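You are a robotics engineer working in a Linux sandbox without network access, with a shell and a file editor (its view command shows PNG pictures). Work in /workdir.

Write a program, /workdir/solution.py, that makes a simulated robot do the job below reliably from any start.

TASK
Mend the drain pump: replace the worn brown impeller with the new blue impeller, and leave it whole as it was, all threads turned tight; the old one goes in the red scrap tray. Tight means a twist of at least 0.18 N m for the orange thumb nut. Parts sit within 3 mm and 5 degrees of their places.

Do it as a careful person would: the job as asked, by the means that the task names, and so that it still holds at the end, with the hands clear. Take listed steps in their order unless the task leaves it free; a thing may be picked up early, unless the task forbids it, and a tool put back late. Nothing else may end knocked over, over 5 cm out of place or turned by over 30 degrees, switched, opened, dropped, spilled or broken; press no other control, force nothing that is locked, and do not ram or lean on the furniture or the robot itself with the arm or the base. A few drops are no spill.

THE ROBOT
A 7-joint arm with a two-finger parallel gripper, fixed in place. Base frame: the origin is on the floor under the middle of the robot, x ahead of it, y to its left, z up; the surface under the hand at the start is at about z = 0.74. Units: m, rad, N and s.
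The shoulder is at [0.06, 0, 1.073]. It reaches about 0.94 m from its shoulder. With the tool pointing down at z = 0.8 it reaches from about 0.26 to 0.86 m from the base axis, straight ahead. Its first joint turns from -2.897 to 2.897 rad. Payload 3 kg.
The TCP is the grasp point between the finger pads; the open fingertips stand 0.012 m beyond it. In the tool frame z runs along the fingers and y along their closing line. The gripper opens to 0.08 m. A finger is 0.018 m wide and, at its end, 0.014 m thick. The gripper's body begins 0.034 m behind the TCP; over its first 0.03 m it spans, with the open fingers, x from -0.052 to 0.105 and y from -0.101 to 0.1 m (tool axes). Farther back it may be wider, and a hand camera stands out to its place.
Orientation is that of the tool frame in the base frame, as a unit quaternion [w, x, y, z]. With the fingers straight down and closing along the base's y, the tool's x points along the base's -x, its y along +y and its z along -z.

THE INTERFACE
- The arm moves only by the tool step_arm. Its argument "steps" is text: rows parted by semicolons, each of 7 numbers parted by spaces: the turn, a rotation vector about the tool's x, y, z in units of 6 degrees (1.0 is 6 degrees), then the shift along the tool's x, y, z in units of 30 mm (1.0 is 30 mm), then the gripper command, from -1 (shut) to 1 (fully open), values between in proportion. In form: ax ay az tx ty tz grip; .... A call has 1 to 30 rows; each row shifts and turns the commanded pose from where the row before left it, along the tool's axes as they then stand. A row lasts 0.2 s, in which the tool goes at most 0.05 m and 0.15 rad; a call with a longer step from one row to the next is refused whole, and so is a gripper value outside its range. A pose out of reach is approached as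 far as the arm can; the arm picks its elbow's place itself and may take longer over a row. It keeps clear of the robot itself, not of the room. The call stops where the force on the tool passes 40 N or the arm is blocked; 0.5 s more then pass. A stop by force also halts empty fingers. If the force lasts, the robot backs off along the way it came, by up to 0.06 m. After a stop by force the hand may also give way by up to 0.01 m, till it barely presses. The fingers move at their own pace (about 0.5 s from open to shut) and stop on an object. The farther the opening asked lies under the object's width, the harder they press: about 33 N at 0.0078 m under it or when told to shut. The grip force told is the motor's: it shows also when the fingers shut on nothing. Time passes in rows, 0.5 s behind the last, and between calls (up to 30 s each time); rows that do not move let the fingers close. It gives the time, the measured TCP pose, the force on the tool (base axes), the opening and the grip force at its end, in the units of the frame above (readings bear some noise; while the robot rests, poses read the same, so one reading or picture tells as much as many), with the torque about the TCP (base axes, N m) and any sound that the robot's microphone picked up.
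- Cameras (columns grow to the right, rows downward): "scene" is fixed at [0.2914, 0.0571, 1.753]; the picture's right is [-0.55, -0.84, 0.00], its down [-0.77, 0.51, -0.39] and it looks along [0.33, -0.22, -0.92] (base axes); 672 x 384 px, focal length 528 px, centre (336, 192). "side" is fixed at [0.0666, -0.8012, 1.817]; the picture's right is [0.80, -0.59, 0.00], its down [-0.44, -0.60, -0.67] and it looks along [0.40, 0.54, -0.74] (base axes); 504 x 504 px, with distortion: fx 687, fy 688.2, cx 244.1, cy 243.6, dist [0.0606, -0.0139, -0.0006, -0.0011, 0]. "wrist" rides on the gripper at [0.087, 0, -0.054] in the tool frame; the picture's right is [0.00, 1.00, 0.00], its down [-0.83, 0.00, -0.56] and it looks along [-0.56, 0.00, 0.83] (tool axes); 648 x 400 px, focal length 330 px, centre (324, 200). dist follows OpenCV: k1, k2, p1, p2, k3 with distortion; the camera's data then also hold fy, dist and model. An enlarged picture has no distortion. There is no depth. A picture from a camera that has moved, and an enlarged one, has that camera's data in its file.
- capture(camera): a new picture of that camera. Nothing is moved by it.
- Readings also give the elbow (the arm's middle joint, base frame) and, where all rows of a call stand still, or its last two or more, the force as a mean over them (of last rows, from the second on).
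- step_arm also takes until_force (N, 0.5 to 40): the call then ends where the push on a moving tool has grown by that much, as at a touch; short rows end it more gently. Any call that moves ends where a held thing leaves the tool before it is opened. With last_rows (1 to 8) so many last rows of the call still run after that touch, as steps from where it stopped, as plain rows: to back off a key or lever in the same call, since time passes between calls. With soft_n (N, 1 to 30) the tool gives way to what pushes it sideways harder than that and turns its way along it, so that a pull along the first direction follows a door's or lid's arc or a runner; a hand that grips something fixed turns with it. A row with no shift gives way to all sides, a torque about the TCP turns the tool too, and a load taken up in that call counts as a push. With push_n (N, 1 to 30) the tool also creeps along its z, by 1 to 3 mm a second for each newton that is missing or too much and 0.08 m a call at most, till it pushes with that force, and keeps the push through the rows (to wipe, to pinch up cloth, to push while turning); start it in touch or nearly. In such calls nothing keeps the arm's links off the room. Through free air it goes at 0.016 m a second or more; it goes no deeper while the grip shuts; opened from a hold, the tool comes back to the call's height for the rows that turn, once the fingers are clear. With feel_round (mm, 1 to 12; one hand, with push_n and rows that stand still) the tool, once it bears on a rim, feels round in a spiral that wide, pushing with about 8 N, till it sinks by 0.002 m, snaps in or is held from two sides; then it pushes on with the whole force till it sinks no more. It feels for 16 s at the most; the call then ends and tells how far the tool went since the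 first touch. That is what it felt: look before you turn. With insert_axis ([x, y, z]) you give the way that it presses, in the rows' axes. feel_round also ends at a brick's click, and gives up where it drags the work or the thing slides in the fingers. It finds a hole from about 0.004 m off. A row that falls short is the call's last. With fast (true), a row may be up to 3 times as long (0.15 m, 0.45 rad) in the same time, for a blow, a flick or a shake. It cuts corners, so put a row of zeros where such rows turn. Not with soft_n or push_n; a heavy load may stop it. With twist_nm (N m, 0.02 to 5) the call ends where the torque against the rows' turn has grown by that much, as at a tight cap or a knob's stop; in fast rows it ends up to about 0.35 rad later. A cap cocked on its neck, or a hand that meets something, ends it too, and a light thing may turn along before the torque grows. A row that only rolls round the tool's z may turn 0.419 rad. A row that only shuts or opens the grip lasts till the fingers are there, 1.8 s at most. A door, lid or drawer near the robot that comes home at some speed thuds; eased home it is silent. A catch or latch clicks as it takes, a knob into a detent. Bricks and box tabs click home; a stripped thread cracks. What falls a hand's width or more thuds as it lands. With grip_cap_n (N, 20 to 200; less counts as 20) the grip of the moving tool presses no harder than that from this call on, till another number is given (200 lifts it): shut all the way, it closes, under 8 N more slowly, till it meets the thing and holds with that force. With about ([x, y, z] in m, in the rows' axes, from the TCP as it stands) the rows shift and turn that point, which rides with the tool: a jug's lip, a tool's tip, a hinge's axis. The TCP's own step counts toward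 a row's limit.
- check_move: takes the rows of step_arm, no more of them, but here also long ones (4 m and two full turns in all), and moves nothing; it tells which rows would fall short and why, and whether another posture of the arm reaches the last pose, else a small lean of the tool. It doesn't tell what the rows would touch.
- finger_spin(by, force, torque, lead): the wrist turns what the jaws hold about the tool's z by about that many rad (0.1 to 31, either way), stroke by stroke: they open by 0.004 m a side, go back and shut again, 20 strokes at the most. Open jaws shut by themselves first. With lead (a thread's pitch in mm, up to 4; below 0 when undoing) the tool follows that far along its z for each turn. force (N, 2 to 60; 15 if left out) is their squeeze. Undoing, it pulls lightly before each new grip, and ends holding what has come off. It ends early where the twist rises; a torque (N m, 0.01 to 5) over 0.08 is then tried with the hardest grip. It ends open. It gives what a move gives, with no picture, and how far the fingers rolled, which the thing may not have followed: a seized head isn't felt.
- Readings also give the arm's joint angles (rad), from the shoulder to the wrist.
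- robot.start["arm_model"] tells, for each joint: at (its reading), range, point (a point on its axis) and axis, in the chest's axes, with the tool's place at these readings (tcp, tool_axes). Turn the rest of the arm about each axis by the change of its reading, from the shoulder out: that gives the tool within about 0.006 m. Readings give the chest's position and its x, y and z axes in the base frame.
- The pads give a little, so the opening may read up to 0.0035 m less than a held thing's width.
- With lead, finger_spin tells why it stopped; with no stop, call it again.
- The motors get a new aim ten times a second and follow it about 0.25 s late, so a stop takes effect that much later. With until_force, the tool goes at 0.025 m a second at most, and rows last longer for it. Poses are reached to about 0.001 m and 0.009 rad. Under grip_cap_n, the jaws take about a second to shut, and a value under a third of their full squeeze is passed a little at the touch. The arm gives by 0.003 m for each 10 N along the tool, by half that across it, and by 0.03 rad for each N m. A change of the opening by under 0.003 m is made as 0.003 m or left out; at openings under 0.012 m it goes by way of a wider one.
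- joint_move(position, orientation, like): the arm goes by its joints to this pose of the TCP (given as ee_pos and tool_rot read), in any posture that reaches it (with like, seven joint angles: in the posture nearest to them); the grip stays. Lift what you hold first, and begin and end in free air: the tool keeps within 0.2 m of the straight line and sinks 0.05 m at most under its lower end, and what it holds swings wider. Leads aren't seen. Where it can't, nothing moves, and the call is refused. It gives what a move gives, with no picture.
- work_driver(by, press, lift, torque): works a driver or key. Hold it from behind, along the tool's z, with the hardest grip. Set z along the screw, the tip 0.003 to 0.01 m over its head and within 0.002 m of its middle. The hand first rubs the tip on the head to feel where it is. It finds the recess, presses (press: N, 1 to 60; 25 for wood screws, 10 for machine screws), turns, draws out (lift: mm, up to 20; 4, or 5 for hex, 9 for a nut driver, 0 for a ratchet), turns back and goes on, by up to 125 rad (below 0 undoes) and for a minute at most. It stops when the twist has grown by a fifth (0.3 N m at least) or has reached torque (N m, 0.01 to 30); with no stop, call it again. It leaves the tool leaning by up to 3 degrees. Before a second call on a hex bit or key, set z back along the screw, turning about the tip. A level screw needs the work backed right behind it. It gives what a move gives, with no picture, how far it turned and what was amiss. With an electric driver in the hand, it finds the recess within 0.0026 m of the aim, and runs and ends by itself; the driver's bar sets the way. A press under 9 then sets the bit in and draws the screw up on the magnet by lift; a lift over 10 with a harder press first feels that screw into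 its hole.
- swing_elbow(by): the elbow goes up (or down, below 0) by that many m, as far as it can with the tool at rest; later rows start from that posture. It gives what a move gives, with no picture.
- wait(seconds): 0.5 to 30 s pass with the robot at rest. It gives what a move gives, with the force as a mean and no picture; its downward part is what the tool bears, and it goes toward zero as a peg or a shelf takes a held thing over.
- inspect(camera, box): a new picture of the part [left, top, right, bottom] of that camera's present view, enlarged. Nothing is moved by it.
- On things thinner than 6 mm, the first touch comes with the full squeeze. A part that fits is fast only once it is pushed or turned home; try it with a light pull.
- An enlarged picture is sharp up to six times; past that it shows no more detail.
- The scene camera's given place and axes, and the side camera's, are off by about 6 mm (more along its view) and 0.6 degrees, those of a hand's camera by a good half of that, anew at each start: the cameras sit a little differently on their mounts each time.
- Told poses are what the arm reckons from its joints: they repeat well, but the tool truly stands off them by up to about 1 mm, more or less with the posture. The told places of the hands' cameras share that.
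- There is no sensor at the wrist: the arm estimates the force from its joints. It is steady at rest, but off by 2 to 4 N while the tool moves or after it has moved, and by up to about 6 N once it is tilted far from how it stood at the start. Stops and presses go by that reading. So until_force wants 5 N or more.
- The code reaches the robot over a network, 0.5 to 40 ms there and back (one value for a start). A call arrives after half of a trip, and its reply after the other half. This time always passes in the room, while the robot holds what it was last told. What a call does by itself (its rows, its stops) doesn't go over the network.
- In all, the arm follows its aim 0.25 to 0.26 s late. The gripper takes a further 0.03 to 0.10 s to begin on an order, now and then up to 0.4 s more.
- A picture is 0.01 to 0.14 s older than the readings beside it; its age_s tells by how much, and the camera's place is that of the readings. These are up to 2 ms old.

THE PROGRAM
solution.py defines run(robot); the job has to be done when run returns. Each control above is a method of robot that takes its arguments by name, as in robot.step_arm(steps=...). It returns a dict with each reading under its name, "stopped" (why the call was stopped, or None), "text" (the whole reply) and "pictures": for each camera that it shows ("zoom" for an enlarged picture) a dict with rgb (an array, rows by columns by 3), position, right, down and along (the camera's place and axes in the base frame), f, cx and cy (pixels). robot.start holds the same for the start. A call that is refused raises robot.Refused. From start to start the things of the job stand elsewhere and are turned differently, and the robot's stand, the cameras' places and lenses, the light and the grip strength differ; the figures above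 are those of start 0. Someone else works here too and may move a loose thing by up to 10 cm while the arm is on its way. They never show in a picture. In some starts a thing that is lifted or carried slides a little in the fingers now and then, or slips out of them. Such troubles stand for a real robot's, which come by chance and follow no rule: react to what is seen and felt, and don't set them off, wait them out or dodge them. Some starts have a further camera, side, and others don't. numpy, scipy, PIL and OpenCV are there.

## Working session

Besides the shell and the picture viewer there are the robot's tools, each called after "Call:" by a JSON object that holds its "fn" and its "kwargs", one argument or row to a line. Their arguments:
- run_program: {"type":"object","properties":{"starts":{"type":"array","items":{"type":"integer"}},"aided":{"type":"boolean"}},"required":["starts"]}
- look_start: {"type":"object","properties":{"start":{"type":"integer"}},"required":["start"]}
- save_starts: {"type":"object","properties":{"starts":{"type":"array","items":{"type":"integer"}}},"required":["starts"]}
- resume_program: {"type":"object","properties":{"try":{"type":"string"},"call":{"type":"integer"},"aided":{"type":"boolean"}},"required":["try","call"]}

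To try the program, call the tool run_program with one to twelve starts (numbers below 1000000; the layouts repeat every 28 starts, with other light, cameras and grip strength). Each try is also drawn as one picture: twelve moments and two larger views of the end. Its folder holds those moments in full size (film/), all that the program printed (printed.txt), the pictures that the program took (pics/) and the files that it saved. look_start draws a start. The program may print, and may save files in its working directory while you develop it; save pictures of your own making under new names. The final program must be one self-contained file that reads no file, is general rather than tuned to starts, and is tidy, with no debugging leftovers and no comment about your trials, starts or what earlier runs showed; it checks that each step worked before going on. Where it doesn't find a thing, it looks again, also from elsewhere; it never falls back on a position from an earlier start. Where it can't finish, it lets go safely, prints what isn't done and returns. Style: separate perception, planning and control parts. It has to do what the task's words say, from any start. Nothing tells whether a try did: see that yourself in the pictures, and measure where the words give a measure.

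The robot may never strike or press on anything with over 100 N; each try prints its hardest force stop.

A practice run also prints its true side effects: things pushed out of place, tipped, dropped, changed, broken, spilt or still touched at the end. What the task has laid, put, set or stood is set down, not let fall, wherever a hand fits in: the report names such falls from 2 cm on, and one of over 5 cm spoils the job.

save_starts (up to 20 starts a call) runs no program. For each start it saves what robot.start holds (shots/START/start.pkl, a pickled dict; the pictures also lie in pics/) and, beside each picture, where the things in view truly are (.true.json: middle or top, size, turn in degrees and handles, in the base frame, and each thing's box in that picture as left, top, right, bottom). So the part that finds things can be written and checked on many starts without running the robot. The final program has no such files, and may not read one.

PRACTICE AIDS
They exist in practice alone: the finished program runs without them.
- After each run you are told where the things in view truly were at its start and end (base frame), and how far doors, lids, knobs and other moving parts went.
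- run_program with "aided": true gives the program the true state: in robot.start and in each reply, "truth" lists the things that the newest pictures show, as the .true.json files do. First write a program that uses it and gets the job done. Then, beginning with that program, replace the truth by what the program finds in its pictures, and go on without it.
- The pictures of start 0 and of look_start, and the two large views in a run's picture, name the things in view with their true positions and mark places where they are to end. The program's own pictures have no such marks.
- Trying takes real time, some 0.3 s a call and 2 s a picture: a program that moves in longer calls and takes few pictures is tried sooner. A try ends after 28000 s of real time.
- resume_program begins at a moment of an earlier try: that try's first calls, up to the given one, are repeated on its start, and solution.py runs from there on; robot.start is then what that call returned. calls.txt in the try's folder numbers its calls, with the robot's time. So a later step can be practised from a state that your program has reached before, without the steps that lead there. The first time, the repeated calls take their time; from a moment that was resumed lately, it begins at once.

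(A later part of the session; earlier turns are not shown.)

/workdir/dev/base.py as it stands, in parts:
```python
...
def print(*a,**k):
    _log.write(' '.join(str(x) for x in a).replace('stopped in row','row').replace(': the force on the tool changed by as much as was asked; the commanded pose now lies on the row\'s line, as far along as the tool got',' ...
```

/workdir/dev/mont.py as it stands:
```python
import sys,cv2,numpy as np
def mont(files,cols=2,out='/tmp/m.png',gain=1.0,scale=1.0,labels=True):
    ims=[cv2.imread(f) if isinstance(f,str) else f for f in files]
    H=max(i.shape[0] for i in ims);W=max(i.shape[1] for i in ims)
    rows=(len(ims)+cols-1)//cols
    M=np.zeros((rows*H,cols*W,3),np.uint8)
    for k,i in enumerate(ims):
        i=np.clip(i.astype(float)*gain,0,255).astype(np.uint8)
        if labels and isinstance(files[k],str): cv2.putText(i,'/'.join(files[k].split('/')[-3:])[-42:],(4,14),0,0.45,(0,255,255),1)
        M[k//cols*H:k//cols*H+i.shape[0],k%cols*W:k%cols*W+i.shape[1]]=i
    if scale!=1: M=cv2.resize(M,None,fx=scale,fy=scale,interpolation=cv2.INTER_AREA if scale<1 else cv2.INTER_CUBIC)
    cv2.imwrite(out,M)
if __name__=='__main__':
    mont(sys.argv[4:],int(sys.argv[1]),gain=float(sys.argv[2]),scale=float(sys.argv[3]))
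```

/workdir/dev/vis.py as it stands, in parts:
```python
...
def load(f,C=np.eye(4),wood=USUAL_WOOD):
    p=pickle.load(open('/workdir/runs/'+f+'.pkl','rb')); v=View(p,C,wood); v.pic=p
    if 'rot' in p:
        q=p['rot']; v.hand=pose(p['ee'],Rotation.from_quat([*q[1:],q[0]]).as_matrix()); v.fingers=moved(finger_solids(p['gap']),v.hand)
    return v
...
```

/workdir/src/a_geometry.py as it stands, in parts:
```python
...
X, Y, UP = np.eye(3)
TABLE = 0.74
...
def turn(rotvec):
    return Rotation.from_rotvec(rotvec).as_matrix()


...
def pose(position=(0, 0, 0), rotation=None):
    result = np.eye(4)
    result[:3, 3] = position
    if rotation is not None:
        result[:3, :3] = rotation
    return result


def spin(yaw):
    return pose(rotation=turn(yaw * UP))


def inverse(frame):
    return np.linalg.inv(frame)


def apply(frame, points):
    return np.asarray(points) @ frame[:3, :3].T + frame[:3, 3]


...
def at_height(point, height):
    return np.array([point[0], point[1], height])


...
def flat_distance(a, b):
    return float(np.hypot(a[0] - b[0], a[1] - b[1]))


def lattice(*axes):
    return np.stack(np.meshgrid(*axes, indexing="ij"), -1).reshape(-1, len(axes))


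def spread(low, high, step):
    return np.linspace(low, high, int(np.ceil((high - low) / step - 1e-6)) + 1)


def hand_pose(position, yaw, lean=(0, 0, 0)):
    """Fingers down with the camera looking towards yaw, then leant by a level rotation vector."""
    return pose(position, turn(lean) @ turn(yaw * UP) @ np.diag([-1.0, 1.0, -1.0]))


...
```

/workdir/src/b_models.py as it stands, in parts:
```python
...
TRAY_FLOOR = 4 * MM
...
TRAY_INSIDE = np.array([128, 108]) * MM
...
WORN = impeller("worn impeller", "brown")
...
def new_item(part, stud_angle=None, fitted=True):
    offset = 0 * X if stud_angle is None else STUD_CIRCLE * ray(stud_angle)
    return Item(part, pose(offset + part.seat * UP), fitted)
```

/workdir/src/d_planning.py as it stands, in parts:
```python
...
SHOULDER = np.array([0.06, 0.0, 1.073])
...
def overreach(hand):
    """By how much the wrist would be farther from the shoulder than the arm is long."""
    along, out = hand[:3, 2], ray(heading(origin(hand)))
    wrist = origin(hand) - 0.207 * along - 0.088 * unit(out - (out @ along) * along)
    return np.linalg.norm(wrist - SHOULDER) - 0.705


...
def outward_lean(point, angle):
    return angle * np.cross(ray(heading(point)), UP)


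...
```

```bash
cd /workdir; cat runs/010_start0/log.txt | cut -c1-220 | tail -150; grep -n "twist" runs/012_start2/log.txt | cut -c1-200 | tail -40
```

```text
jaws t 489.0 p [0.6133, -0.1332, 0.8505] err None F [1.9, -0.3, -1.9] M [0.1, -0.02, -0.13] gap 0.025 32.8 q7 -2.747 stop None
inc t 489.7 p [0.6133, -0.1331, 0.8505] err None F [-0.5, -0.2, -1.1] M [0.09, 0.0, 0.14] gap 0.025 33.3 q7 -2.571 stop None
inc t 490.4 p [0.6132, -0.1329, 0.8502] err None F [-1.7, 0.2, -0.5] M [0.01, 0.09, -0.19] gap 0.0241 32.4 q7 -2.381 stop None
NUT [0.613, -0.133, 0.839] -31.0 0 body [0.569, -0.105, 0.79] -122.0 hand 89.2
inc t 491.1 p [0.6132, -0.1328, 0.8503] err None F [-3.4, -0.7, -1.5] M [-0.05, -0.11, 0.18] gap 0.0236 32.8 q7 -2.203 stop None
inc t 491.8 p [0.6133, -0.1328, 0.8503] err None F [-1.0, 1.0, -1.0] M [-0.24, 0.27, 0.17] gap 0.0234 32.8 q7 -2.016 stop None
NUT [0.613, -0.133, 0.839] -46.0 0 body [0.569, -0.105, 0.79] -122.0 hand 66.7
inc t 492.6 p [0.6134, -0.1328, 0.8503] err None F [-0.9, 2.4, -1.2] M [-0.17, 0.13, 0.18] gap 0.0236 32.7 q7 -1.834 stop None
inc t 493.2 p [0.6135, -0.1328, 0.8503] err None F [-0.9, 0.2, -0.8] M [0.06, -0.05, 0.36] gap 0.0236 32.4 q7 -1.648 stop None
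NUT [0.613, -0.133, 0.839] -67.0 0 body [0.569, -0.105, 0.79] -122.0 hand 44.2
inc t 494.0 p [0.6135, -0.1329, 0.8503] err None F [-0.9, 0.7, -1.0] M [-0.22, -0.04, 0.69] gap 0.0238 32.9 q7 -1.463 stop None
inc t 494.7 p [0.6128, -0.1334, 0.8504] err None F [1.0, 0.2, -0.4] M [0.01, -0.02, 0.36] gap 0.025 32.7 q7 -1.267 stop None
NUT [0.613, -0.133, 0.839] -76.0 0 body [0.569, -0.105, 0.79] -123.0 hand 20.9
inc t 495.4 p [0.6131, -0.1333, 0.8505] err None F [2.5, -2.1, -1.1] M [-0.24, -0.12, 0.08] gap 0.025 32.9 q7 -1.066 stop None
inc t 496.1 p [0.6132, -0.1333, 0.8505] err None F [0.3, -2.0, -0.6] M [-0.08, -0.31, -0.13] gap 0.0239 33.4 q7 -0.873 stop None
NUT [0.613, -0.133, 0.839] -76.0 0 body [0.569, -0.105, 0.79] -123.0 hand -2.7
inc t 496.8 p [0.6127, -0.1332, 0.8505] err None F [-3.2, -1.4, -0.4] M [0.08, -0.05, 0.2] gap 0.0238 32.7 q7 -0.696 stop None
inc t 497.5 p [0.6127, -0.1333, 0.8505] err None F [0.6, -1.9, 1.0] M [-0.11, -0.11, 0.37] gap 0.0248 32.9 q7 -0.503 stop None
NUT [0.613, -0.133, 0.839] -78.0 0 body [0.569, -0.105, 0.79] -123.0 hand -24.8
inc t 498.2 p [0.6129, -0.1333, 0.8505] err None F [-0.9, -3.3, -1.1] M [-0.24, -0.09, 0.01] gap 0.025 33.1 q7 -0.297 stop None
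inc t 498.9 p [0.6129, -0.1333, 0.8504] err None F [-2.9, -2.1, 0.3] M [-0.14, -0.09, 0.01] gap 0.0241 32.7 q7 -0.101 stop None
NUT [0.613, -0.133, 0.839] -78.0 0 body [0.569, -0.105, 0.79] -123.0 hand -48.6
jaws t 499.8 p [0.613, -0.1325, 0.8502] err None F [-0.5, 0.7, -0.1] M [-0.08, -0.14, 0.07] gap 0.0329 0.0 q7 -0.105 stop None
jaws t 502.8 p [0.6128, -0.1329, 0.8498] err None F [-1.9, 1.3, -0.1] M [-0.17, -0.04, -0.06] gap 0.0247 32.8 q7 -2.752 stop None
inc t 503.5 p [0.6128, -0.1324, 0.8498] err None F [-3.6, 1.7, 0.0] M [0.06, -0.33, 0.16] gap 0.025 32.5 q7 -2.571 stop None
inc t 504.3 p [0.6131, -0.1321, 0.8499] err None F [-0.8, 0.3, -0.6] M [0.14, -0.1, 0.07] gap 0.0245 33.4 q7 -2.379 stop None
NUT [0.613, -0.133, 0.839] -78.0 0 body [0.569, -0.105, 0.79] -123.0 hand 89.1
inc t 505.1 p [0.6133, -0.1318, 0.85] err None F [-1.0, 1.3, 0.7] M [0.11, 0.21, 0.35] gap 0.0236 32.5 q7 -2.211 stop None
inc t 505.8 p [0.6132, -0.133, 0.8501] err None F [-1.6, 1.7, 0.6] M [-0.09, 0.3, 0.16] gap 0.0247 33.0 q7 -2.023 stop None
NUT [0.613, -0.133, 0.839] -80.0 0 body [0.569, -0.105, 0.79] -123.0 hand 66.7
inc t 506.7 p [0.6134, -0.1328, 0.8502] err None F [0.6, 0.9, -0.2] M [-0.03, 0.43, -0.01] gap 0.025 32.7 q7 -1.834 stop None
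inc t 507.4 p [0.6134, -0.133, 0.8502] err None F [0.3, 0.3, 0.4] M [0.01, 0.17, -0.03] gap 0.0247 32.4 q7 -1.639 stop None
NUT [0.613, -0.133, 0.839] -80.0 0 body [0.569, -0.105, 0.79] -123.0 hand 43.3
inc t 508.1 p [0.6133, -0.1331, 0.8503] err None F [-1.1, 0.4, -0.3] M [0.06, 0.13, 0.2] gap 0.0236 32.9 q7 -1.461 stop None
inc t 508.8 p [0.6134, -0.1332, 0.8504] err None F [0.8, -2.2, -0.6] M [0.07, -0.03, 0.34] gap 0.0245 33.5 q7 -1.276 stop None
NUT [0.613, -0.133, 0.839] -81.0 0 body [0.569, -0.105, 0.79] -123.0 hand 21.1
inc t 509.5 p [0.6129, -0.1334, 0.8505] err None F [-2.7, -1.8, 0.9] M [0.07, 0.1, 0.25] gap 0.025 33.2 q7 -1.07 stop None
inc t 510.2 p [0.6132, -0.1334, 0.8504] err None F [2.0, 0.2, 3.1] M [0.08, -0.07, -0.15] gap 0.0247 33.2 q7 -0.883 stop None
NUT [0.613, -0.133, 0.839] -82.0 0 body [0.569, -0.105, 0.79] -123.0 hand -2.5
inc t 510.9 p [0.6128, -0.1333, 0.8504] err None F [-3.2, -1.6, 0.4] M [0.24, 0.04, 0.1] gap 0.0236 32.7 q7 -0.688 stop None
inc t 511.6 p [0.613, -0.1334, 0.8504] err None F [0.1, -5.2, -0.5] M [-0.12, 0.0, 0.24] gap 0.0245 32.6 q7 -0.501 stop None
NUT [0.613, -0.133, 0.839] -82.0 0 body [0.569, -0.105, 0.79] -123.0 hand -25.1
inc t 512.4 p [0.6131, -0.1335, 0.8504] err None F [-0.8, -4.7, -0.8] M [0.15, -0.05, -0.01] gap 0.025 33.1 q7 -0.3 stop None
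inc t 513.0 p [0.6125, -0.133, 0.8504] err None F [-3.1, -1.7, 1.8] M [-0.06, 0.09, 0.11] gap 0.0247 32.8 q7 -0.103 stop None
NUT [0.613, -0.133, 0.839] -82.0 0 body [0.569, -0.105, 0.79] -123.0 hand -48.4
jaws t 514.3 p [0.613, -0.1324, 0.8502] err None F [-1.3, 0.4, -0.7] M [-0.06, 0.0, 0.03] gap 0.0326 0.0 q7 -0.105 stop None
1116:1148.8 c788     arm 11 {'twist_nm': 0.3} [0.5798, -0.0156, 0.8529] F [-2.4, -2.5, 3.0] Mz 0.23 gap 0.025 22.9 q7 1.464 
1118:1156.9 c790     arm 11 {'twist_nm': 0.3} [0.5798, -0.0153, 0.8526] F [-0.2, -0.2, 2.6] Mz 0.23 gap 0.0236 23.7 q7 1.454 
1120:1164.8 c792     arm 11 {'twist_nm': 0.3} [0.5793, -0.0161, 0.8516] F [-3.4, -0.4, 3.4] Mz 0.12 gap 0.0248 23.1 q7 1.471 
1122:1172.6 c794     arm 11 {'twist_nm': 0.3} [0.5792, -0.0157, 0.8511] F [-2.6, -2.6, 2.6] Mz 0.12 gap 0.0254 22.7 q7 1.468 
1124:1180.5 c796     arm 11 {'twist_nm': 0.3} [0.5798, -0.015, 0.8501] F [-1.7, 0.5, 2.9] Mz -0.03 gap 0.0236 23.3 q7 1.456 
1126:1186.8 c798     arm 23 {'twist_nm': 0.3} [0.5795, -0.0163, 0.8505] F [1.5, -0.1, 2.0] Mz 0.14 gap 0.0248 23.1 q7 -2.398 STOP stopped in row 3: the torque grew by the amount asked; the commanded p
1129:1195.4 c801     arm 23 {'twist_nm': 0.3} [0.5801, -0.0146, 0.8497] F [1.0, 1.5, 1.3] Mz 0.21 gap 0.0252 24.7 q7 1.307 
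1131:1203.2 c803     arm 23 {'twist_nm': 0.3} [0.579, -0.0161, 0.8505] F [1.7, -0.4, 0.3] Mz -0.01 gap 0.0236 22.3 q7 -1.58 STOP stopped in row 8: the torque grew by the amount asked; the commanded p
1134:1208.5 c806     arm 23 {'twist_nm': 0.3} [0.579, -0.0157, 0.8502] F [0.1, -0.2, 1.2] Mz 0.34 gap 0.0238 20.6 q7 -2.854 STOP stopped in row 2: the torque grew by the amount asked; the commanded p
1137:1213.6 c809     arm 23 {'twist_nm': 0.3} [0.5791, -0.0155, 0.8502] F [0.9, -1.0, 2.4] Mz -0.07 gap 0.0236 22.8 q7 -2.339 STOP stopped in row 5: the torque grew by the amount asked; the commanded 
1140:1217.9 c812     arm 23 {'twist_nm': 0.3} [0.5788, -0.0155, 0.8501] F [0.2, -0.7, 2.2] Mz 0.1 gap 0.0245 19.5 q7 -2.951 STOP stopped in row 2: the torque grew by the amount asked; the commanded p
1143:1222.6 c815     arm 23 {'twist_nm': 0.3} [0.5788, -0.0156, 0.85] F [0.1, -0.8, 3.6] Mz -0.12 gap 0.0236 23.0 q7 -2.997 STOP stopped in row 2: the torque grew by the amount asked; the commanded p
1146:1226.5 c818     arm 23 {'twist_nm': 0.3} [0.5786, -0.0155, 0.8499] F [0.2, 1.0, 1.1] Mz 0.0 gap 0.0238 22.9 q7 -2.99 STOP stopped in row 2: the torque grew by the amount asked; the commanded p
1149:1230.4 c821     arm 23 {'twist_nm': 0.3} [0.5787, -0.0155, 0.8498] F [-0.7, -0.9, 3.6] Mz -0.09 gap 0.0236 25.2 q7 -2.946 STOP stopped in row 2: the torque grew by the amount asked; the commanded
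1152:1234.2 c824     arm 23 {'twist_nm': 0.3} [0.5786, -0.0154, 0.8497] F [0.0, -0.4, 2.1] Mz 0.17 gap 0.0236 24.2 q7 -2.876 STOP stopped in row 3: the torque grew by the amount asked; the commanded p
1155:1239.0 c827     arm 23 {'twist_nm': 0.3} [0.5781, -0.0146, 0.8501] F [-1.1, -1.5, 3.5] Mz 0.15 gap 0.0241 21.5 q7 -2.78 STOP stopped in row 3: the torque grew by the amount asked; the commanded p
1184:1260.4 c847     arm 23 {'twist_nm': 0.3} [0.5802, -0.0165, 0.85] F [-0.1, 1.1, 2.0] Mz 0.02 gap 0.0238 23.8 q7 -2.843 STOP stopped in row 2: the torque grew by the amount asked; the commanded p
1187:1265.3 c850     arm 23 {'twist_nm': 0.3} [0.58, -0.0171, 0.8502] F [-0.2, 0.9, 1.0] Mz 0.12 gap 0.0248 21.7 q7 -2.621 STOP stopped in row 4: the torque grew by the amount asked; the commanded p
1190:1270.0 c853     arm 23 {'twist_nm': 0.3} [0.5798, -0.0163, 0.8505] F [-1.6, 0.6, 1.5] Mz 0.34 gap 0.0241 20.4 q7 -2.71 STOP stopped in row 3: the torque grew by the amount asked; the commanded p
1193:1281.6 c856     arm 23 {'twist_nm': 0.3} [0.5783, -0.0166, 0.8504] F [-4.5, -0.1, 2.3] Mz 0.44 gap 0.025 23.6 q7 1.271 
1195:1287.8 c858     arm 23 {'twist_nm': 0.3} [0.5797, -0.0171, 0.8504] F [0.0, 1.7, 1.4] Mz 0.34 gap 0.0238 21.8 q7 -2.737 STOP stopped in row 2: the torque grew by the amount asked; the commanded p
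1198:1292.5 c861     arm 23 {'twist_nm': 0.3} [0.5795, -0.0172, 0.8506] F [0.7, -0.9, 1.5] Mz 0.08 gap 0.0245 20.0 q7 -2.62 STOP stopped in row 4: the torque grew by the amount asked; the commanded p
1201:1297.9 c864     arm 23 {'twist_nm': 0.3} [0.5798, -0.0179, 0.8508] F [0.3, -2.3, 1.2] Mz 0.15 gap 0.0245 20.5 q7 -2.628 STOP stopped in row 4: the torque grew by the amount asked; the commanded p
1204:1303.0 c867     arm 23 {'twist_nm': 0.3} [0.5798, -0.0179, 0.8509] F [0.0, 0.8, 1.3] Mz 0.17 gap 0.0239 22.6 q7 -2.681 STOP stopped in row 3: the torque grew by the amount asked; the commanded p
1207:1307.5 c870     arm 23 {'twist_nm': 0.3} [0.5799, -0.0183, 0.8507] F [0.2, 1.7, 1.3] Mz 0.25 gap 0.0239 23.1 q7 -2.679 STOP stopped in row 3: the torque grew by the amount asked; the commanded p
1210:1312.5 c873     arm 23 {'twist_nm': 0.3} [0.5798, -0.0182, 0.8509] F [2.8, 0.3, 1.4] Mz 0.31 gap 0.0241 18.4 q7 -2.66 STOP stopped in row 4: the torque grew by the amount asked; the commanded p
1213:1317.1 c876     arm 23 {'twist_nm': 0.3} [0.5798, -0.0181, 0.8507] F [2.4, 0.2, 2.7] Mz 0.29 gap 0.0247 21.9 q7 -2.571 STOP stopped in row 4: the torque grew by the amount asked; the commanded p
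1216:1322.3 c879     arm 23 {'twist_nm': 0.3} [0.5799, -0.0186, 0.851] F [2.3, 0.7, 1.6] Mz 0.34 gap 0.0238 22.4 q7 -2.688 STOP stopped in row 3: the torque grew by the amount asked; the commanded p
1219:1327.2 c882     arm 23 {'twist_nm': 0.3} [0.5799, -0.0186, 0.851] F [0.7, -0.4, 1.0] Mz 0.27 gap 0.0241 21.2 q7 -2.635 STOP stopped in row 4: the torque grew by the amount asked; the commanded p
1222:1332.5 c885     arm 23 {'twist_nm': 0.3} [0.5795, -0.02, 0.8511] F [1.8, -0.3, 2.1] Mz 0.26 gap 0.025 21.6 q7 -2.484 STOP stopped in row 5: the torque grew by the amount asked; the commanded p
1225:1338.2 c888     arm 23 {'twist_nm': 0.3} [0.5799, -0.0194, 0.8511] F [0.2, 0.8, 1.4] Mz 0.35 gap 0.0241 23.6 q7 -2.648 STOP stopped in row 3: the torque grew by the amount asked; the commanded p
1228:1343.4 c891     arm 23 {'twist_nm': 0.3} [0.58, -0.0197, 0.851] F [1.7, -0.6, 1.5] Mz 0.22 gap 0.0239 22.2 q7 -2.656 STOP stopped in row 3: the torque grew by the amount asked; the commanded p
1231:1348.6 c894     arm 23 {'twist_nm': 0.3} [0.5796, -0.0205, 0.8511] F [-1.2, -0.4, 2.9] Mz 0.36 gap 0.0247 21.5 q7 -2.573 STOP stopped in row 4: the torque grew by the amount asked; the commanded 
1234:1353.7 c897     arm 23 {'twist_nm': 0.3} [0.5799, -0.0199, 0.8509] F [1.2, 0.8, 1.6] Mz 0.16 gap 0.0243 23.4 q7 -2.601 STOP stopped in row 3: the torque grew by the amount asked; the commanded p
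1266:1377.3 c920     arm 23 {'twist_nm': 0.3} [0.5782, -0.0168, 0.8491] F [-2.2, 0.4, 2.9] Mz 0.25 gap 0.0245 21.1 q7 -2.616 STOP stopped in row 4: the torque grew by the amount asked; the commanded p
1269:1382.5 c923     arm 23 {'twist_nm': 0.3} [0.5786, -0.018, 0.8492] F [-0.8, -1.3, 2.5] Mz 0.12 gap 0.0245 23.4 q7 -2.62 STOP stopped in row 4: the torque grew by the amount asked; the commanded p
1272:1394.0 c926     arm 23 {'twist_nm': 0.3} [0.5772, -0.0174, 0.8489] F [-5.1, 1.8, 3.8] Mz 0.25 gap 0.025 22.9 q7 1.286 
1274:1400.6 c928     arm 23 {'twist_nm': 0.3} [0.5783, -0.0187, 0.8491] F [0.1, 0.8, 2.9] Mz 0.29 gap 0.0248 20.4 q7 -2.532 STOP stopped in row 4: the torque grew by the amount asked; the commanded p
1277:1406.3 c931     arm 23 {'twist_nm': 0.3} [0.5777, -0.0191, 0.8496] F [-0.5, 1.4, 1.9] Mz 0.2 gap 0.0252 22.1 q7 -2.456 STOP stopped in row 5: the torque grew by the amount asked; the commanded p
1280:1411.1 c934     arm 23 {'twist_nm': 0.3} [0.5781, -0.0192, 0.8495] F [0.7, 0.7, 1.5] Mz 0.38 gap 0.0241 22.3 q7 -2.616 STOP stopped in row 4: the torque grew by the amount asked; the commanded p
```

```bash
cd /workdir; for s in 2 18 0 3 5; do echo == $s; grep "grip_cap_n': 200" runs/012_start$s/log.txt | head -2 | cut -c1-170;  grep "grip_cap_n': 28" runs/012_start$s/log.txt | head -2 | cut -c1-170; done; echo; grep -n -A22 "> insert seal" runs/012_start2/log.txt | tail -5 | cut -c1-200; awk '/> insert seal/{f=1} /> insert cover/{f=0} f' runs/012_start2/log.txt | cut -c1-190 | tail -52; cat dev/base.py | head -60
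```

```text
== 2
  77.8 c58     arm 6 {'grip_cap_n': 200} [0.6677, -0.0019, 0.8497] F [-1.4, -1.0, 0.6] Mz 0.29 gap 0.025 39.3 q7 1.492 
  86.3 c60     arm 16 {'grip_cap_n': 200} [0.6682, -0.0018, 0.8507] F [0.1, -0.8, 0.5] Mz 0.2 gap 0.0234 38.8 q7 1.169 
 707.1 c518     arm 8 {'grip_cap_n': 28} [0.6686, -0.0005, 0.8553] F [1.2, -1.7, 3.1] Mz 0.09 gap 0.025 24.7 q7 -3.007 
 714.4 c520     arm 16 {'grip_cap_n': 28} [0.6688, -0.0003, 0.8546] F [1.5, -3.0, 3.6] Mz 0.04 gap 0.0248 25.9 q7 -2.73 
== 18
  70.6 c59     arm 6 {'grip_cap_n': 200} [0.6913, -0.0267, 0.8485] F [-1.9, 0.9, 1.9] Mz 0.16 gap 0.025 41.2 q7 1.475 
  78.2 c61     arm 16 {'grip_cap_n': 200} [0.6918, -0.0264, 0.8493] F [0.4, 0.2, 0.1] Mz 0.28 gap 0.025 41.4 q7 1.122 
 902.9 c738     arm 7 {'grip_cap_n': 28} [0.6766, -0.0247, 0.8551] F [-1.7, 1.3, 3.7] Mz 0.13 gap 0.0252 26.1 q7 -3.023 
 911.0 c740     arm 16 {'grip_cap_n': 28} [0.6764, -0.0251, 0.8538] F [0.4, -1.2, 0.0] Mz 0.27 gap 0.0236 24.0 q7 -2.738 
== 0
  67.5 c58     arm 7 {'grip_cap_n': 200} [0.6141, -0.1337, 0.8495] F [-0.5, 0.7, -1.8] Mz -0.02 gap 0.0248 33.9 q7 1.513 
  75.4 c60     arm 16 {'grip_cap_n': 200} [0.6148, -0.1336, 0.8507] F [-2.2, 0.1, 2.4] Mz -0.09 gap 0.0247 32.7 q7 1.274 
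== 3
  66.3 c59     arm 6 {'grip_cap_n': 200} [0.1375, 0.645, 0.8494] F [-0.4, 1.4, -0.6] Mz -0.05 gap 0.025 40.2 q7 1.499 
  73.9 c61     arm 16 {'grip_cap_n': 200} [0.1373, 0.6453, 0.8501] F [0.5, -2.0, 0.7] Mz -0.01 gap 0.0246 40.1 q7 1.189 
== 5
  56.9 c50     arm 6 {'grip_cap_n': 200} [0.6969, -0.3151, 0.8493] F [-1.4, 0.0, -0.3] Mz 0.05 gap 0.0248 39.6 q7 1.466 
  64.1 c52     arm 16 {'grip_cap_n': 200} [0.6964, -0.3152, 0.8501] F [0.8, 1.7, -0.5] Mz -0.03 gap 0.0234 40.0 q7 1.147 

564- 603.6 c403    LOAD seal ring [-1.33  0.92  0.97] tilt [ 1. -0.] [([0.618, 0.017, 0.839], -107.0, 1)]
565- 603.6 c403     track 19 [620.1 16.5 740.0 y-108.4 t0.0] e0.89 c0.96 0.1s
566- 603.6 c403    PUMP [620.0 16.5 740.0 y-108.4 t0.0] [([0.619, 0.017, 0.79], -108.0, 0)]
567- 604.8 c404     arm 1  [0.618, 0.0163, 0.8431] F [0.6, -0.1, 1.0] Mz 0.04 gap 0.0556 11.5 q7 0.77 
568- 605.5 c405     arm 1  [0.6184, 0.0155, 0.844] F [0.5, -0.3, 1.0] Mz 0.11 gap 0.0571 20.7 q7 0.766 
 596.5 c392     in_fingers 2 [621.1 15.8 874.9 y-108.6 t0.6] e0.95 c0.95 0.0s
 596.5 c392    LOAD seal ring [-1.47  0.75  0.83] tilt [ 0.7 -0. ] [([0.619, 0.016, 0.883], -108.0, 1)]
 597.3 c393     arm 1  [0.6192, 0.0155, 0.9153] F [1.3, 1.1, -1.0] Mz -0.1 gap 0.0524 3.2 q7 0.66 
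 597.3 c393 > insert seal ring
 597.3 c394    look 394 f330
 597.3 c394     in_fingers 2 [621.3 15.8 893.7 y-108.6 t0.8] e0.97 c0.96 0.0s
 597.3 c394    LOAD seal ring [-1.58  0.92  1.14] tilt [ 0.7 -0.1] [([0.619, 0.016, 0.901], -108.0, 1)]
 598.1 c395     arm 1  [0.6197, 0.0175, 0.9148] F [0.1, 0.0, 0.6] Mz -0.07 gap 0.0524 3.9 q7 0.654 
 598.9 c396     arm 1  [0.62, 0.0163, 0.9145] F [0.1, 0.4, 1.0] Mz -0.1 gap 0.0524 3.1 q7 0.654 
 598.9 c397    look 397 f330
 598.9 c397     in_fingers 2 [622.1 16.6 893.3 y-108.2 t0.8] e0.97 c0.98 0.0s
 598.9 c397    LOAD seal ring [-1.61  0.93  0.66] tilt [ 0.7 -0.1] [([0.62, 0.017, 0.901], -107.0, 1)]
 598.9 c397     track 19 [620.0 16.4 740.0 y-108.2 t0.0] e0.90 c1.00 0.1s
 598.9 c397    PUMP [620.0 16.4 740.0 y-108.3 t0.0] [([0.619, 0.017, 0.79], -108.0, 0)]
 600.7 c398     arm 5  [0.6184, 0.0157, 0.852] F [0.7, 0.7, 1.6] Mz 0.23 gap 0.0524 3.5 q7 0.747 
 601.4 c399     arm 1  [0.6184, 0.0159, 0.8521] F [0.6, -0.2, 1.3] Mz 0.24 gap 0.0524 3.5 q7 0.74 
 602.1 c400     arm 1  [0.6176, 0.0163, 0.8526] F [0.7, 0.1, 0.4] Mz 0.18 gap 0.0524 3.2 q7 0.738 
 602.9 c401     arm 1  [0.6176, 0.0163, 0.8522] F [1.2, 0.0, 1.5] Mz 0.07 gap 0.0524 3.7 q7 0.747 
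 603.6 c402     arm 1  [0.6176, 0.0163, 0.8522] F [1.5, -0.1, 1.3] Mz 0.02 gap 0.0524 3.4 q7 0.738 
 603.6 c403    look 403 f330
 603.6 c403     in_fingers 2 [619.4 16.7 830.7 y-108.1 t0.8] e0.95 c0.98 0.0s
 603.6 c403    LOAD seal ring [-1.33  0.92  0.97] tilt [ 1. -0.] [([0.618, 0.017, 0.839], -107.0, 1)]
 603.6 c403     track 19 [620.1 16.5 740.0 y-108.4 t0.0] e0.89 c0.96 0.1s
 603.6 c403    PUMP [620.0 16.5 740.0 y-108.4 t0.0] [([0.619, 0.017, 0.79], -108.0, 0)]
 604.8 c404     arm 1  [0.618, 0.0163, 0.8431] F [0.6, -0.1, 1.0] Mz 0.04 gap 0.0556 11.5 q7 0.77 
 605.5 c405     arm 1  [0.6184, 0.0155, 0.844] F [0.5, -0.3, 1.0] Mz 0.11 gap 0.0571 20.7 q7 0.766 
 606.2 c406     arm 1  [0.6185, 0.0157, 0.8433] F [1.6, 0.6, 1.6] Mz 0.17 gap 0.0571 20.8 q7 0.759 
 607.0 c407     arm 1  [0.6182, 0.0165, 0.8435] F [0.4, 0.3, 2.1] Mz 0.14 gap 0.0571 20.8 q7 0.761 
 607.7 c408     arm 1  [0.6182, 0.0165, 0.8435] F [0.3, 0.2, 2.1] Mz 0.14 gap 0.0571 20.9 q7 0.761 
 608.5 c409     arm 1  [0.6177, 0.0155, 0.8434] F [1.0, 1.5, 0.9] Mz 0.19 gap 0.0571 20.7 q7 0.766 
 608.5 c410    look 410 f330
 608.5 c410     in_fingers 2 [618.7 15.9 822.2 y-108.6 t0.1] e0.94 c0.99 0.0s
 608.5 c410    LOAD seal ring [-0.8   0.75  0.67] tilt [0.2 0. ] [([0.618, 0.016, 0.829], -108.0, 1)]
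 608.5 c410     track 19 [620.2 16.5 740.0 y-108.2 t0.0] e0.89 c0.96 0.1s
 608.5 c410    PUMP [620.2 16.5 740.0 y-108.2 t0.0] [([0.619, 0.017, 0.79], -108.0, 0)]
 609.5 c411     arm 1  [0.6197, 0.0162, 0.8433] F [-0.4, 0.6, 0.7] Mz 0.17 gap 0.0571 20.6 q7 0.759 
 610.2 c412     arm 1  [0.6196, 0.0161, 0.8434] F [-0.5, 0.5, 0.7] Mz 0.16 gap 0.0571 21.6 q7 0.759 
 610.9 c413     arm 1  [0.6186, 0.0158, 0.8433] F [0.3, -0.1, -0.1] Mz 0.12 gap 0.0571 20.4 q7 0.757 
 611.6 c414     arm 1  [0.6188, 0.017, 0.8432] F [0.6, -1.0, 1.5] Mz 0.26 gap 0.0571 20.5 q7 0.768 
 612.4 c415     arm 1  [0.6195, 0.0161, 0.8431] F [0.0, 0.5, 0.5] Mz 0.11 gap 0.0571 20.6 q7 0.759 
 614.1 c416     arm 8 {'until_force': 5} [0.6197, 0.0161, 0.8371] F [-0.2, -0.8, 2.4] Mz 0.26 gap 0.0571 20.7 q7 0.766 STOP stopped in row 6: the force on the tool changed by as much as was 
 614.8 c417     arm 1  [0.6193, 0.016, 0.8404] F [0.2, 0.6, 0.4] Mz 0.02 gap 0.0571 20.7 q7 0.761 
 616.9 c418     arm 7 {'until_force': 5} [0.6195, 0.0159, 0.8335] F [0.2, -0.3, 1.9] Mz 0.15 gap 0.0571 20.9 q7 0.768 STOP stopped in row 7: the force on the tool changed by as much as was a
 618.1 c419     arm 2 {'until_force': 5} [0.6193, 0.0161, 0.8335] F [1.0, 0.7, 2.1] Mz 0.23 gap 0.0571 20.8 q7 0.773 STOP stopped in row 2: the force on the tool changed by as much as was as
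 619.0 c420     arm 1  [0.6194, 0.016, 0.8335] F [1.2, 0.6, 2.0] Mz 0.23 gap 0.07 0.0 q7 0.771 
 620.1 c421     arm 3  [0.6193, 0.016, 0.8633] F [0.9, -0.3, 0.0] Mz 0.1 gap 0.07 0.1 q7 0.726 
 621.1 c422     arm 2  [0.619, 0.0157, 0.9157] F [-0.1, 0.3, 0.6] Mz 0.03 gap 0.07 0.0 q7 0.639 
 621.1 c423    look 423 f447
 621.1 c423     track 19 [619.8 16.4 740.0 y-108.3 t0.0] e0.88 c1.00 0.1s
 621.1 c423    PUMP [619.8 16.4 740.0 y-108.3 t0.0] [([0.619, 0.017, 0.79], -108.0, 0)]
 621.1 c423     on_seat seal ring [620.1 16.3 812.1 y-108.3 t1.1] e0.98 c0.90 0.2s
 621.1 c423    SEAT seal ring 0.07
import numpy as np, cv2, pickle
from scipy.spatial.transform import Rotation as Rot

def quat_R(q):
    return Rot.from_quat([q[1],q[2],q[3],q[0]]).as_matrix()
def R_quat(R):
    q=Rot.from_matrix(R).as_quat(); return [float(q[3]),float(q[0]),float(q[1]),float(q[2])]
def down(yaw):
    """tool pointing down, tool's -x along heading yaw"""
    c,s=np.cos(yaw),np.sin(yaw)
    return np.array([[-c,-s,0],[-s,c,0],[0,0,-1.]])
def project(pic,P):
    d=np.asarray(P,float)-pic['position']
    z=d@pic['along']
    return np.stack([pic['cx']+pic['f']*(d@pic['right'])/z, pic['cy']+pic.get('fy',pic['f'])*(d@pic['down'])/z],-1)
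CAM_P=np.array([0.087,0,-0.054]); CAM_AL=np.array([-0.565,0,0.825])
class Arm:
    def __init__(s,robot):
        s.r=robot; s.last=robot.start; s.grip=1.0; s.n=0
    @property
    def p(s): return np.array(s.last['ee_pos'])
    @property
    def R(s): return quat_R(s.last['tool_rot'])
    def rows(s,p,R,step=0.045,ang=0.14,grip=None):
        g=s.grip if grip is None else grip
        p0,R0=s.p,s.R
        rv=Rot.from_matrix(R0.T@R).as_rotvec()
        n=int(max(1,np.ceil(np.linalg.norm(p-p0)/step),np.ceil(np.linalg.norm(rv)/ang)))
        out=[];Rc=R0
        for i in range(n):
            out.append(np.r_[rv/n/np.radians(6),Rc.T@(p-p0)/n/0.03,g])
            Rc=Rc@Rot.from_rotvec(rv/n).as_matrix()
        return out
    def send(s,rows,**kw):
        s.last=s.r.step_arm(steps=';'.join(' '.join('%.4f'%v for v in r) for r in rows),**kw)
        s.grip=rows[-1][6]
        return s.last
    def move(s,p,R=None,step=0.045,grip=None,tag='',**kw):
        R=s.R if R is None else R
        p=np.asarray(p,float)
        rows=s.rows(p,R,step,grip=grip)
        for i in range(0,len(rows),30):
            s.send(rows[i:i+30],**kw)
            if s.last['stopped']: break
        s.say('move '+tag,p)
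        return s.last
    def say(s,tag,p=None):
        l=s.last
        print(tag,'t',l['t'],'p',l['ee_pos'],'err',None if p is None else np.round((s.p-p)*1000,1),'F',l['ft_force'],'M',l['moment'],'gap',l['finger_gap'],l['grip_force'],'q7',l['joint angles'][6],'stop',l['stopped'],flush=True)
    def jaws(s,gap,**kw):
        g=float(np.clip(gap/0.04-1,-1,1))
        s.send([np.r_[np.zeros(6),g]],**kw); s.say('jaws')
    def zoom(s,cam,pic,P,half,name=None):
        uv=project(pic,P); d=(np.asarray(P)-pic['position'])@pic['along']
        h=half*pic['f']/d; H,W=pic['rgb'].shape[:2]
        box=[int(max(0,uv[0]-h)),int(max(0,uv[1]-h)),int(min(W,uv[0]+h)),int(min(H,uv[1]+h))]
        z=s.r.inspect(camera=cam,box=box)['pictures']['zoom']
        if name: cv2.imwrite(name+'.png',z['rgb'][:,:,::-1]); pickle.dump(z,open(name+'.pkl','wb'))
        return z
    def snap(s,name=None,cam='wrist'):
```

```bash
cd /workdir; for s in 8 18; do echo == $s; grep -n -B7 "left the tool" runs/012_start$s/log.txt | cut -c1-200 | grep -v "look\|track\|on_" | tail -40; done; head -c 1500 runs/012_start18/calls.txt; grep -n "capture" runs/012_start18/calls.txt | head -3
```

```text
== 8
103- 147.7 c85 > set_down thumb nut
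104- 152.8 c86     arm 22  [0.1653, 0.5331, 0.9158] F [0.0, 1.7, 1.3] Mz -0.03 gap 0.025 41.0 q7 -0.297 
105- 153.5 c87     arm 1  [0.1665, 0.5338, 0.9148] F [-1.5, 2.1, 0.7] Mz -0.05 gap 0.025 40.9 q7 -0.288 
107- 153.5 c88     in_fingers 2 [166.2 535.0 895.8 y-169.1 t1.6] e0.82 c0.57 0.0s
108- 153.5 c88    LOAD thumb nut [-0.75 -0.14  0.99] tilt [-0.7  0.1] 
109- 155.1 c89     arm 5  [0.1654, 0.5327, 0.7773] F [-1.4, -0.4, 1.7] Mz 0.0 gap 0.025 41.0 q7 -0.072 
110: 156.3 c90     arm 15 {'until_force': 5} [0.1643, 0.5321, 0.7713] F [-0.8, 1.9, 1.3] Mz -0.03 gap 0.0 27.9 q7 -0.063 STOP stopped in row 5: the held thing left the tool; the commanded pose is 
--
420- 515.9 c312     arm 1  [0.2393, 0.7006, 0.8311] F [-0.9, 0.7, 0.6] Mz -0.14 gap 0.0705 0.0 q7 -0.759 
421- 516.6 c313     arm 1  [0.2377, 0.7009, 0.8323] F [0.1, 1.5, 0.4] Mz -0.08 gap 0.0705 0.0 q7 -0.749 
422- 517.4 c314     arm 1  [0.2394, 0.701, 0.8309] F [0.4, 2.5, 0.5] Mz 0.08 gap 0.0705 0.0 q7 -0.75 
423- 517.4 c314 > take seal ring
424- 518.3 c315     arm 1 {'grip_cap_n': 200} [0.239, 0.7009, 0.8311] F [-2.2, -0.6, 0.2] Mz 0.07 gap 0.0571 27.9 q7 -0.752 
425- 518.3 c315 > draw_off seal ring
426- 519.8 c316     arm 5 {'until_force': 7} [0.2403, 0.701, 0.8392] F [-1.3, 1.8, 0.2] Mz -0.03 gap 0.0571 24.6 q7 -0.756 
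427: 520.8 c317     arm 2  [0.2384, 0.7007, 0.8589] F [-0.2, 1.0, 0.9] Mz -0.08 gap 0.0505 6.6 q7 -0.759 STOP stopped in row 2: the held thing left the tool; the commanded pose is 
== 18
389- 497.6 c296     arm 1  [0.6277, -0.0312, 0.8323] F [0.3, 0.2, 0.1] Mz 0.17 gap 0.0706 0.0 q7 0.281 
390- 498.4 c297     arm 1  [0.6278, -0.0326, 0.8321] F [-0.4, 0.3, 0.6] Mz 0.12 gap 0.0706 0.0 q7 0.291 
391- 499.1 c298     arm 1  [0.6277, -0.0314, 0.832] F [-0.9, 0.1, 0.7] Mz 0.11 gap 0.0706 0.1 q7 0.284 
392- 499.1 c298 > take seal ring
393- 500.0 c299     arm 1 {'grip_cap_n': 200} [0.6277, -0.0313, 0.8322] F [-1.2, 0.4, 0.3] Mz 0.11 gap 0.0574 20.5 q7 0.284 
394- 500.0 c299 > draw_off seal ring
395- 501.5 c300     arm 5 {'until_force': 7} [0.6275, -0.0313, 0.8403] F [-1.4, 0.6, 0.0] Mz 0.09 gap 0.0574 19.8 q7 0.274 
396: 502.4 c301     arm 2  [0.6275, -0.0315, 0.86] F [-0.8, -0.4, 0.3] Mz 0.04 gap 0.053 2.6 q7 0.244 STOP stopped in row 2: the held thing left the tool; the commanded pose is 
--
634- 649.3 c455     arm 1  [0.6292, -0.0301, 0.8406] F [-0.4, 0.4, 0.8] Mz 0.22 gap 0.0565 15.7 q7 0.363 
635- 651.1 c456     arm 8 {'until_force': 5} [0.6285, -0.0305, 0.8347] F [-1.0, -1.3, 1.7] Mz 0.24 gap 0.0564 15.7 q7 0.375 STOP stopped in row 6: the force on the tool changed by as much as was aske
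636- 651.8 c457     arm 1  [0.6287, -0.0309, 0.8381] F [-0.9, -0.6, 0.3] Mz 0.19 gap 0.0564 16.1 q7 0.37 
637- 653.3 c458     arm 7 {'until_force': 5} [0.6292, -0.0304, 0.8354] F [-1.5, 0.0, 1.3] Mz 0.18 gap 0.0564 14.8 q7 0.372 STOP stopped in row 5: the force on the tool changed by as much as was aske
638- 654.0 c459     arm 1  [0.6291, -0.0304, 0.8406] F [-1.3, 0.8, -0.3] Mz 0.09 gap 0.0564 15.7 q7 0.351 
639- 654.0 c459 !! SETBACK in insert the seal ring did not go down on its seat [([0.627, -0.03, 0.828], 110.0, 7)]
640- 654.0 c459 > back_off seal ring
641: 655.2 c460     arm 3  [0.6291, -0.03, 0.9146] F [-0.8, 0.8, 0.9] Mz 0.19 gap 0.053 1.9 q7 0.267 STOP stopped in row 3: the held thing left the tool; the commanded pose is 
--
898- 800.8 c623 > take thumb nut
899- 801.7 c624     arm 1 {'grip_cap_n': 200} [0.5101, -0.1741, 0.7589] F [-1.5, -1.2, 0.2] Mz 0.16 gap 0.0234 41.6 q7 0.279 
900- 802.6 c625     arm 2  [0.5099, -0.1745, 0.773] F [-2.1, -1.0, -0.1] Mz 0.21 gap 0.0236 40.4 q7 0.248 
901- 804.1 c626     arm 5  [0.5096, -0.1738, 0.9159] F [-0.8, -1.1, -0.2] Mz 0.17 gap 0.0234 41.1 q7 -0.152 
903- 804.1 c627     in_fingers 2 [509.6 -174.6 896.2 y155.3 t0.6] e0.84 c0.47 0.0s
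904- 804.1 c627    LOAD thumb nut [ 0.14 -0.83  1.67] tilt [0.8 0. ] 
905: 805.8 c628     arm 22  [0.5566, -0.1321, 0.9157] F [-1.1, -0.1, 2.4] Mz 0.06 gap 0.0 28.7 q7 -0.667 STOP stopped in row 7: the held thing left the tool; the commanded pose is  heard: thud
--
955- 836.9 c661     in_fingers 2 [673.1 -23.9 895.4 y123.8 t1.7] e0.71 c0.94 0.1s
956- 836.9 c661    LOAD thumb nut [-5.08  0.15  1.22] tilt [-1.7  0.2] 
957- 836.9 c661 > park thumb nut
959- 836.9 c662     in_fingers 2 [673.5 -24.2 895.6 y123.9 t2.0] e0.80 c0.94 0.0s
960- 836.9 c662    LOAD thumb nut [-4.68  0.44  0.98] tilt [-1.9  0.4] 
961- 836.9 c662 > set_down thumb nut
962: 841.9 c663     arm 22  [0.5103, -0.1733, 0.915] F [-0.9, -1.5, 0.1] Mz 0.05 gap 0.0 31.6 q7 -0.099 STOP stopped in row 22: the held thing left the tool; the commanded pose is heard: thud
1 0.0 s capture
2 3.1 s step_arm
3 5.0 s step_arm
4 5.7 s step_arm
5 5.7 s capture
6 17.4 s capture
7 19.9 s step_arm
8 21.5 s step_arm
9 22.2 s step_arm
10 22.2 s inspect
11 22.9 s step_arm
12 25.4 s step_arm
13 26.1 s step_arm
14 26.1 s inspect
15 27.5 s step_arm
16 28.2 s step_arm
17 28.2 s inspect
18 29.3 s step_arm
19 31.4 s step_arm
20 32.1 s step_arm
21 32.1 s inspect
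22 34.9 s step_arm
23 35.8 s step_arm
24 36.5 s step_arm
25 36.5 s inspect
26 39.7 s step_arm
27 41.0 s step_arm
28 41.7 s step_arm
29 41.7 s capture
30 41.8 s inspect
31 44.8 s step_arm
32 45.5 s step_arm
33 45.6 s capture
34 48.3 s step_arm
35 49.0 s step_arm
36 49.0 s capture
37 51.8 s step_arm
38 52.5 s step_arm
39 52.5 s capture
40 53.9 s step_arm
41 55.5 s step_arm
42 56.2 s step_arm
43 56.2 s inspect
44 57.5 s step_arm
45 58.5 s step_arm
46 59.2 s step_arm
47 61.3 s step_arm
48 62.0 s step_arm
49 62.7 s step_arm
50 63.4 s step_arm
51 64.1 s step_arm
52 64.8 s step_arm
53 64.8 s capture
54 65.6 s step_arm
55 66.3 s step_arm
56 67.0 s step_arm
57 67.7 s step_arm
58 68.5 s step_arm
59 70.6 s step_arm
60 73.3 s step_arm
61 78.2 s step_arm
62 80.9 s step_arm
63 85.8 s step_arm
64 88.5 s step_arm
65 93.1 s step_arm
66 95.8 s step_arm
67 100.5 s step_arm
68 103.2 s step_arm
69 108.1 s step_arm
70 110.8 s step_arm
71 115.6 s step_arm
72 118.3 s step_arm
73 123.2 s step_arm
74 125.9 s step_arm
75 130.9 s step_arm
76 133.7 s step_arm
77 138.0 s step_arm
78 140.7 s step_arm
79 145.0 s step_arm
80 147.7 s step1:1 0.0 s capture
5:5 5.7 s capture
6:6 17.4 s capture
```

```bash
cd /workdir; ls shots | sort -n | tr '\n' ' '; cat > /tmp/t.py <<'E'
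exec(open('/workdir/dev/vis.py').read())
for s in range(28):
    T=[t for f in glob.glob('/workdir/shots/%d/pics/*scene*.true.json'%s) for t in (lambda j: j if isinstance(j,list) else j.get('things',j))(json.load(open(f)))]
    tr=[t for t in T if 'scrap' in t['name']]
    if not tr: print(s,'none'); continue
    t=tr[0]; c=t.get('centre',t.get('top'))
    tray=pose(at_height(c,TABLE+TRAY_FLOOR))@spin(np.radians(t['yaw']))
    out=[]
    for m in (0.04,0.034):
        room=TRAY_INSIDE/2-m
        P=apply(tray,lattice(spread(-room[0],room[0],0.004),spread(-room[1],room[1],0.004),[0.0]))
        p=P[np.argmin(np.linalg.norm((P-SHOULDER)[:,:2],axis=1))]
        it=new_item(WORN); it.grip=inverse(hand_pose(WORN.grip*UP,0))
        need=None
        for a in spread(0,0.9,0.02):
            h=pose(p+0.022*np.sin(a)*UP,turn(outward_lean(p,a)))@inverse(it.grip)
            if overreach(h)<0: need=a;break
        out.append('%.3f lean %s'%(flat_distance(p,SHOULDER),need and round(need,2)))
    print(s,np.round(c,3),t.get('size'),t['yaw'],'r %.3f'%flat_distance(c,SHOULDER),out)
E
python3 /tmp/t.py
```

```text
0 1 2 3 4 5 6 7 8 9 10 11 12 13 14 15 16 17 18 19 20 21 22 23 24 25 26 27 0 [ 0.63 -0.36  0.74] [0.134, 0.114] -113.0 r 0.677 ['0.660 lean 0.0', '0.653 lean 0.0']
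1 [0.59 0.67 0.74] [0.134, 0.114] 10.0 r 0.853 ['0.826 lean 0.18', '0.817 lean 0.14']
2 [ 0.64 -0.37  0.74] [0.134, 0.114] -111.0 r 0.685 ['0.667 lean 0.0', '0.660 lean 0.0']
3 [0.41 0.72 0.74] [0.134, 0.114] 6.0 r 0.804 ['0.780 lean 0.0', '0.771 lean 0.0']
4 [ 0.6  -0.48  0.74] [0.134, 0.114] -118.0 r 0.722 ['0.703 lean 0.0', '0.696 lean 0.0']
5 [ 0.6  -0.6   0.74] [0.134, 0.114] -105.0 r 0.811 ['0.787 lean 0.0', '0.778 lean 0.0']
6 [ 0.67 -0.46  0.74] [0.134, 0.114] -92.0 r 0.763 ['0.738 lean 0.0', '0.730 lean 0.0']
7 [0.39 0.61 0.74] [0.134, 0.114] 25.0 r 0.693 ['0.665 lean 0.0', '0.657 lean 0.0']
8 [0.47 0.76 0.74] [0.134, 0.114] -1.0 r 0.862 ['0.839 lean 0.24', '0.831 lean 0.2']
9 [0.54 0.73 0.74] [0.134, 0.114] -36.0 r 0.876 ['0.861 lean 0.36', '0.855 lean 0.34']
10 [0.44 0.69 0.74] [0.134, 0.114] -21.0 r 0.782 ['0.766 lean 0.0', '0.759 lean 0.0']
11 [ 0.57 -0.41  0.74] [0.134, 0.114] -87.0 r 0.655 ['0.628 lean 0.0', '0.620 lean 0.0']
12 [0.45 0.63 0.74] [0.134, 0.114] -11.0 r 0.745 ['0.723 lean 0.0', '0.716 lean 0.0']
13 [0.54 0.65 0.74] [0.134, 0.114] 34.0 r 0.809 ['0.782 lean 0.0', '0.774 lean 0.0']
14 [0.49 0.67 0.74] [0.134, 0.114] 22.0 r 0.791 ['0.763 lean 0.0', '0.755 lean 0.0']
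15 [ 0.56 -0.58  0.74] [0.134, 0.114] -127.0 r 0.765 ['0.747 lean 0.0', '0.740 lean 0.0']
16 [0.39 0.68 0.74] [0.134, 0.114] -10.0 r 0.759 ['0.740 lean 0.0', '0.732 lean 0.0']
17 [ 0.58 -0.38  0.74] [0.134, 0.114] -69.0 r 0.645 ['0.617 lean 0.0', '0.609 lean 0.0']
18 [ 0.61 -0.36  0.74] [0.134, 0.114] -107.0 r 0.655 ['0.635 lean 0.0', '0.627 lean 0.0']
19 [0.91 0.07 0.74] [0.134, 0.114] -35.0 r 0.857 ['0.830 lean 0.2', '0.821 lean 0.16']
20 [ 0.63 -0.48  0.74] [0.134, 0.114] -78.0 r 0.744 ['0.716 lean 0.0', '0.708 lean 0.0']
21 [ 0.61 -0.42  0.74] [0.134, 0.114] -98.0 r 0.692 ['0.668 lean 0.0', '0.660 lean 0.0']
22 [ 0.6  -0.44  0.74] [0.134, 0.114] -94.0 r 0.698 ['0.673 lean 0.0', '0.664 lean 0.0']
23 [ 0.57 -0.45  0.74] [0.134, 0.114] -122.0 r 0.684 ['0.666 lean 0.0', '0.660 lean 0.0']
24 [0.41 0.61 0.74] [0.134, 0.114] -13.0 r 0.702 ['0.681 lean 0.0', '0.674 lean 0.0']
25 [ 0.59 -0.38  0.74] [0.134, 0.114] -104.0 r 0.659 ['0.637 lean 0.0', '0.629 lean 0.0']
26 [ 0.59 -0.47  0.74] [0.134, 0.114] -129.0 r 0.710 ['0.696 lean 0.0', '0.690 lean 0.0']
27 [0.37 0.72 0.74] [0.134, 0.114] -5.0 r 0.785 ['0.764 lean 0.0', '0.757 lean 0.0']
```

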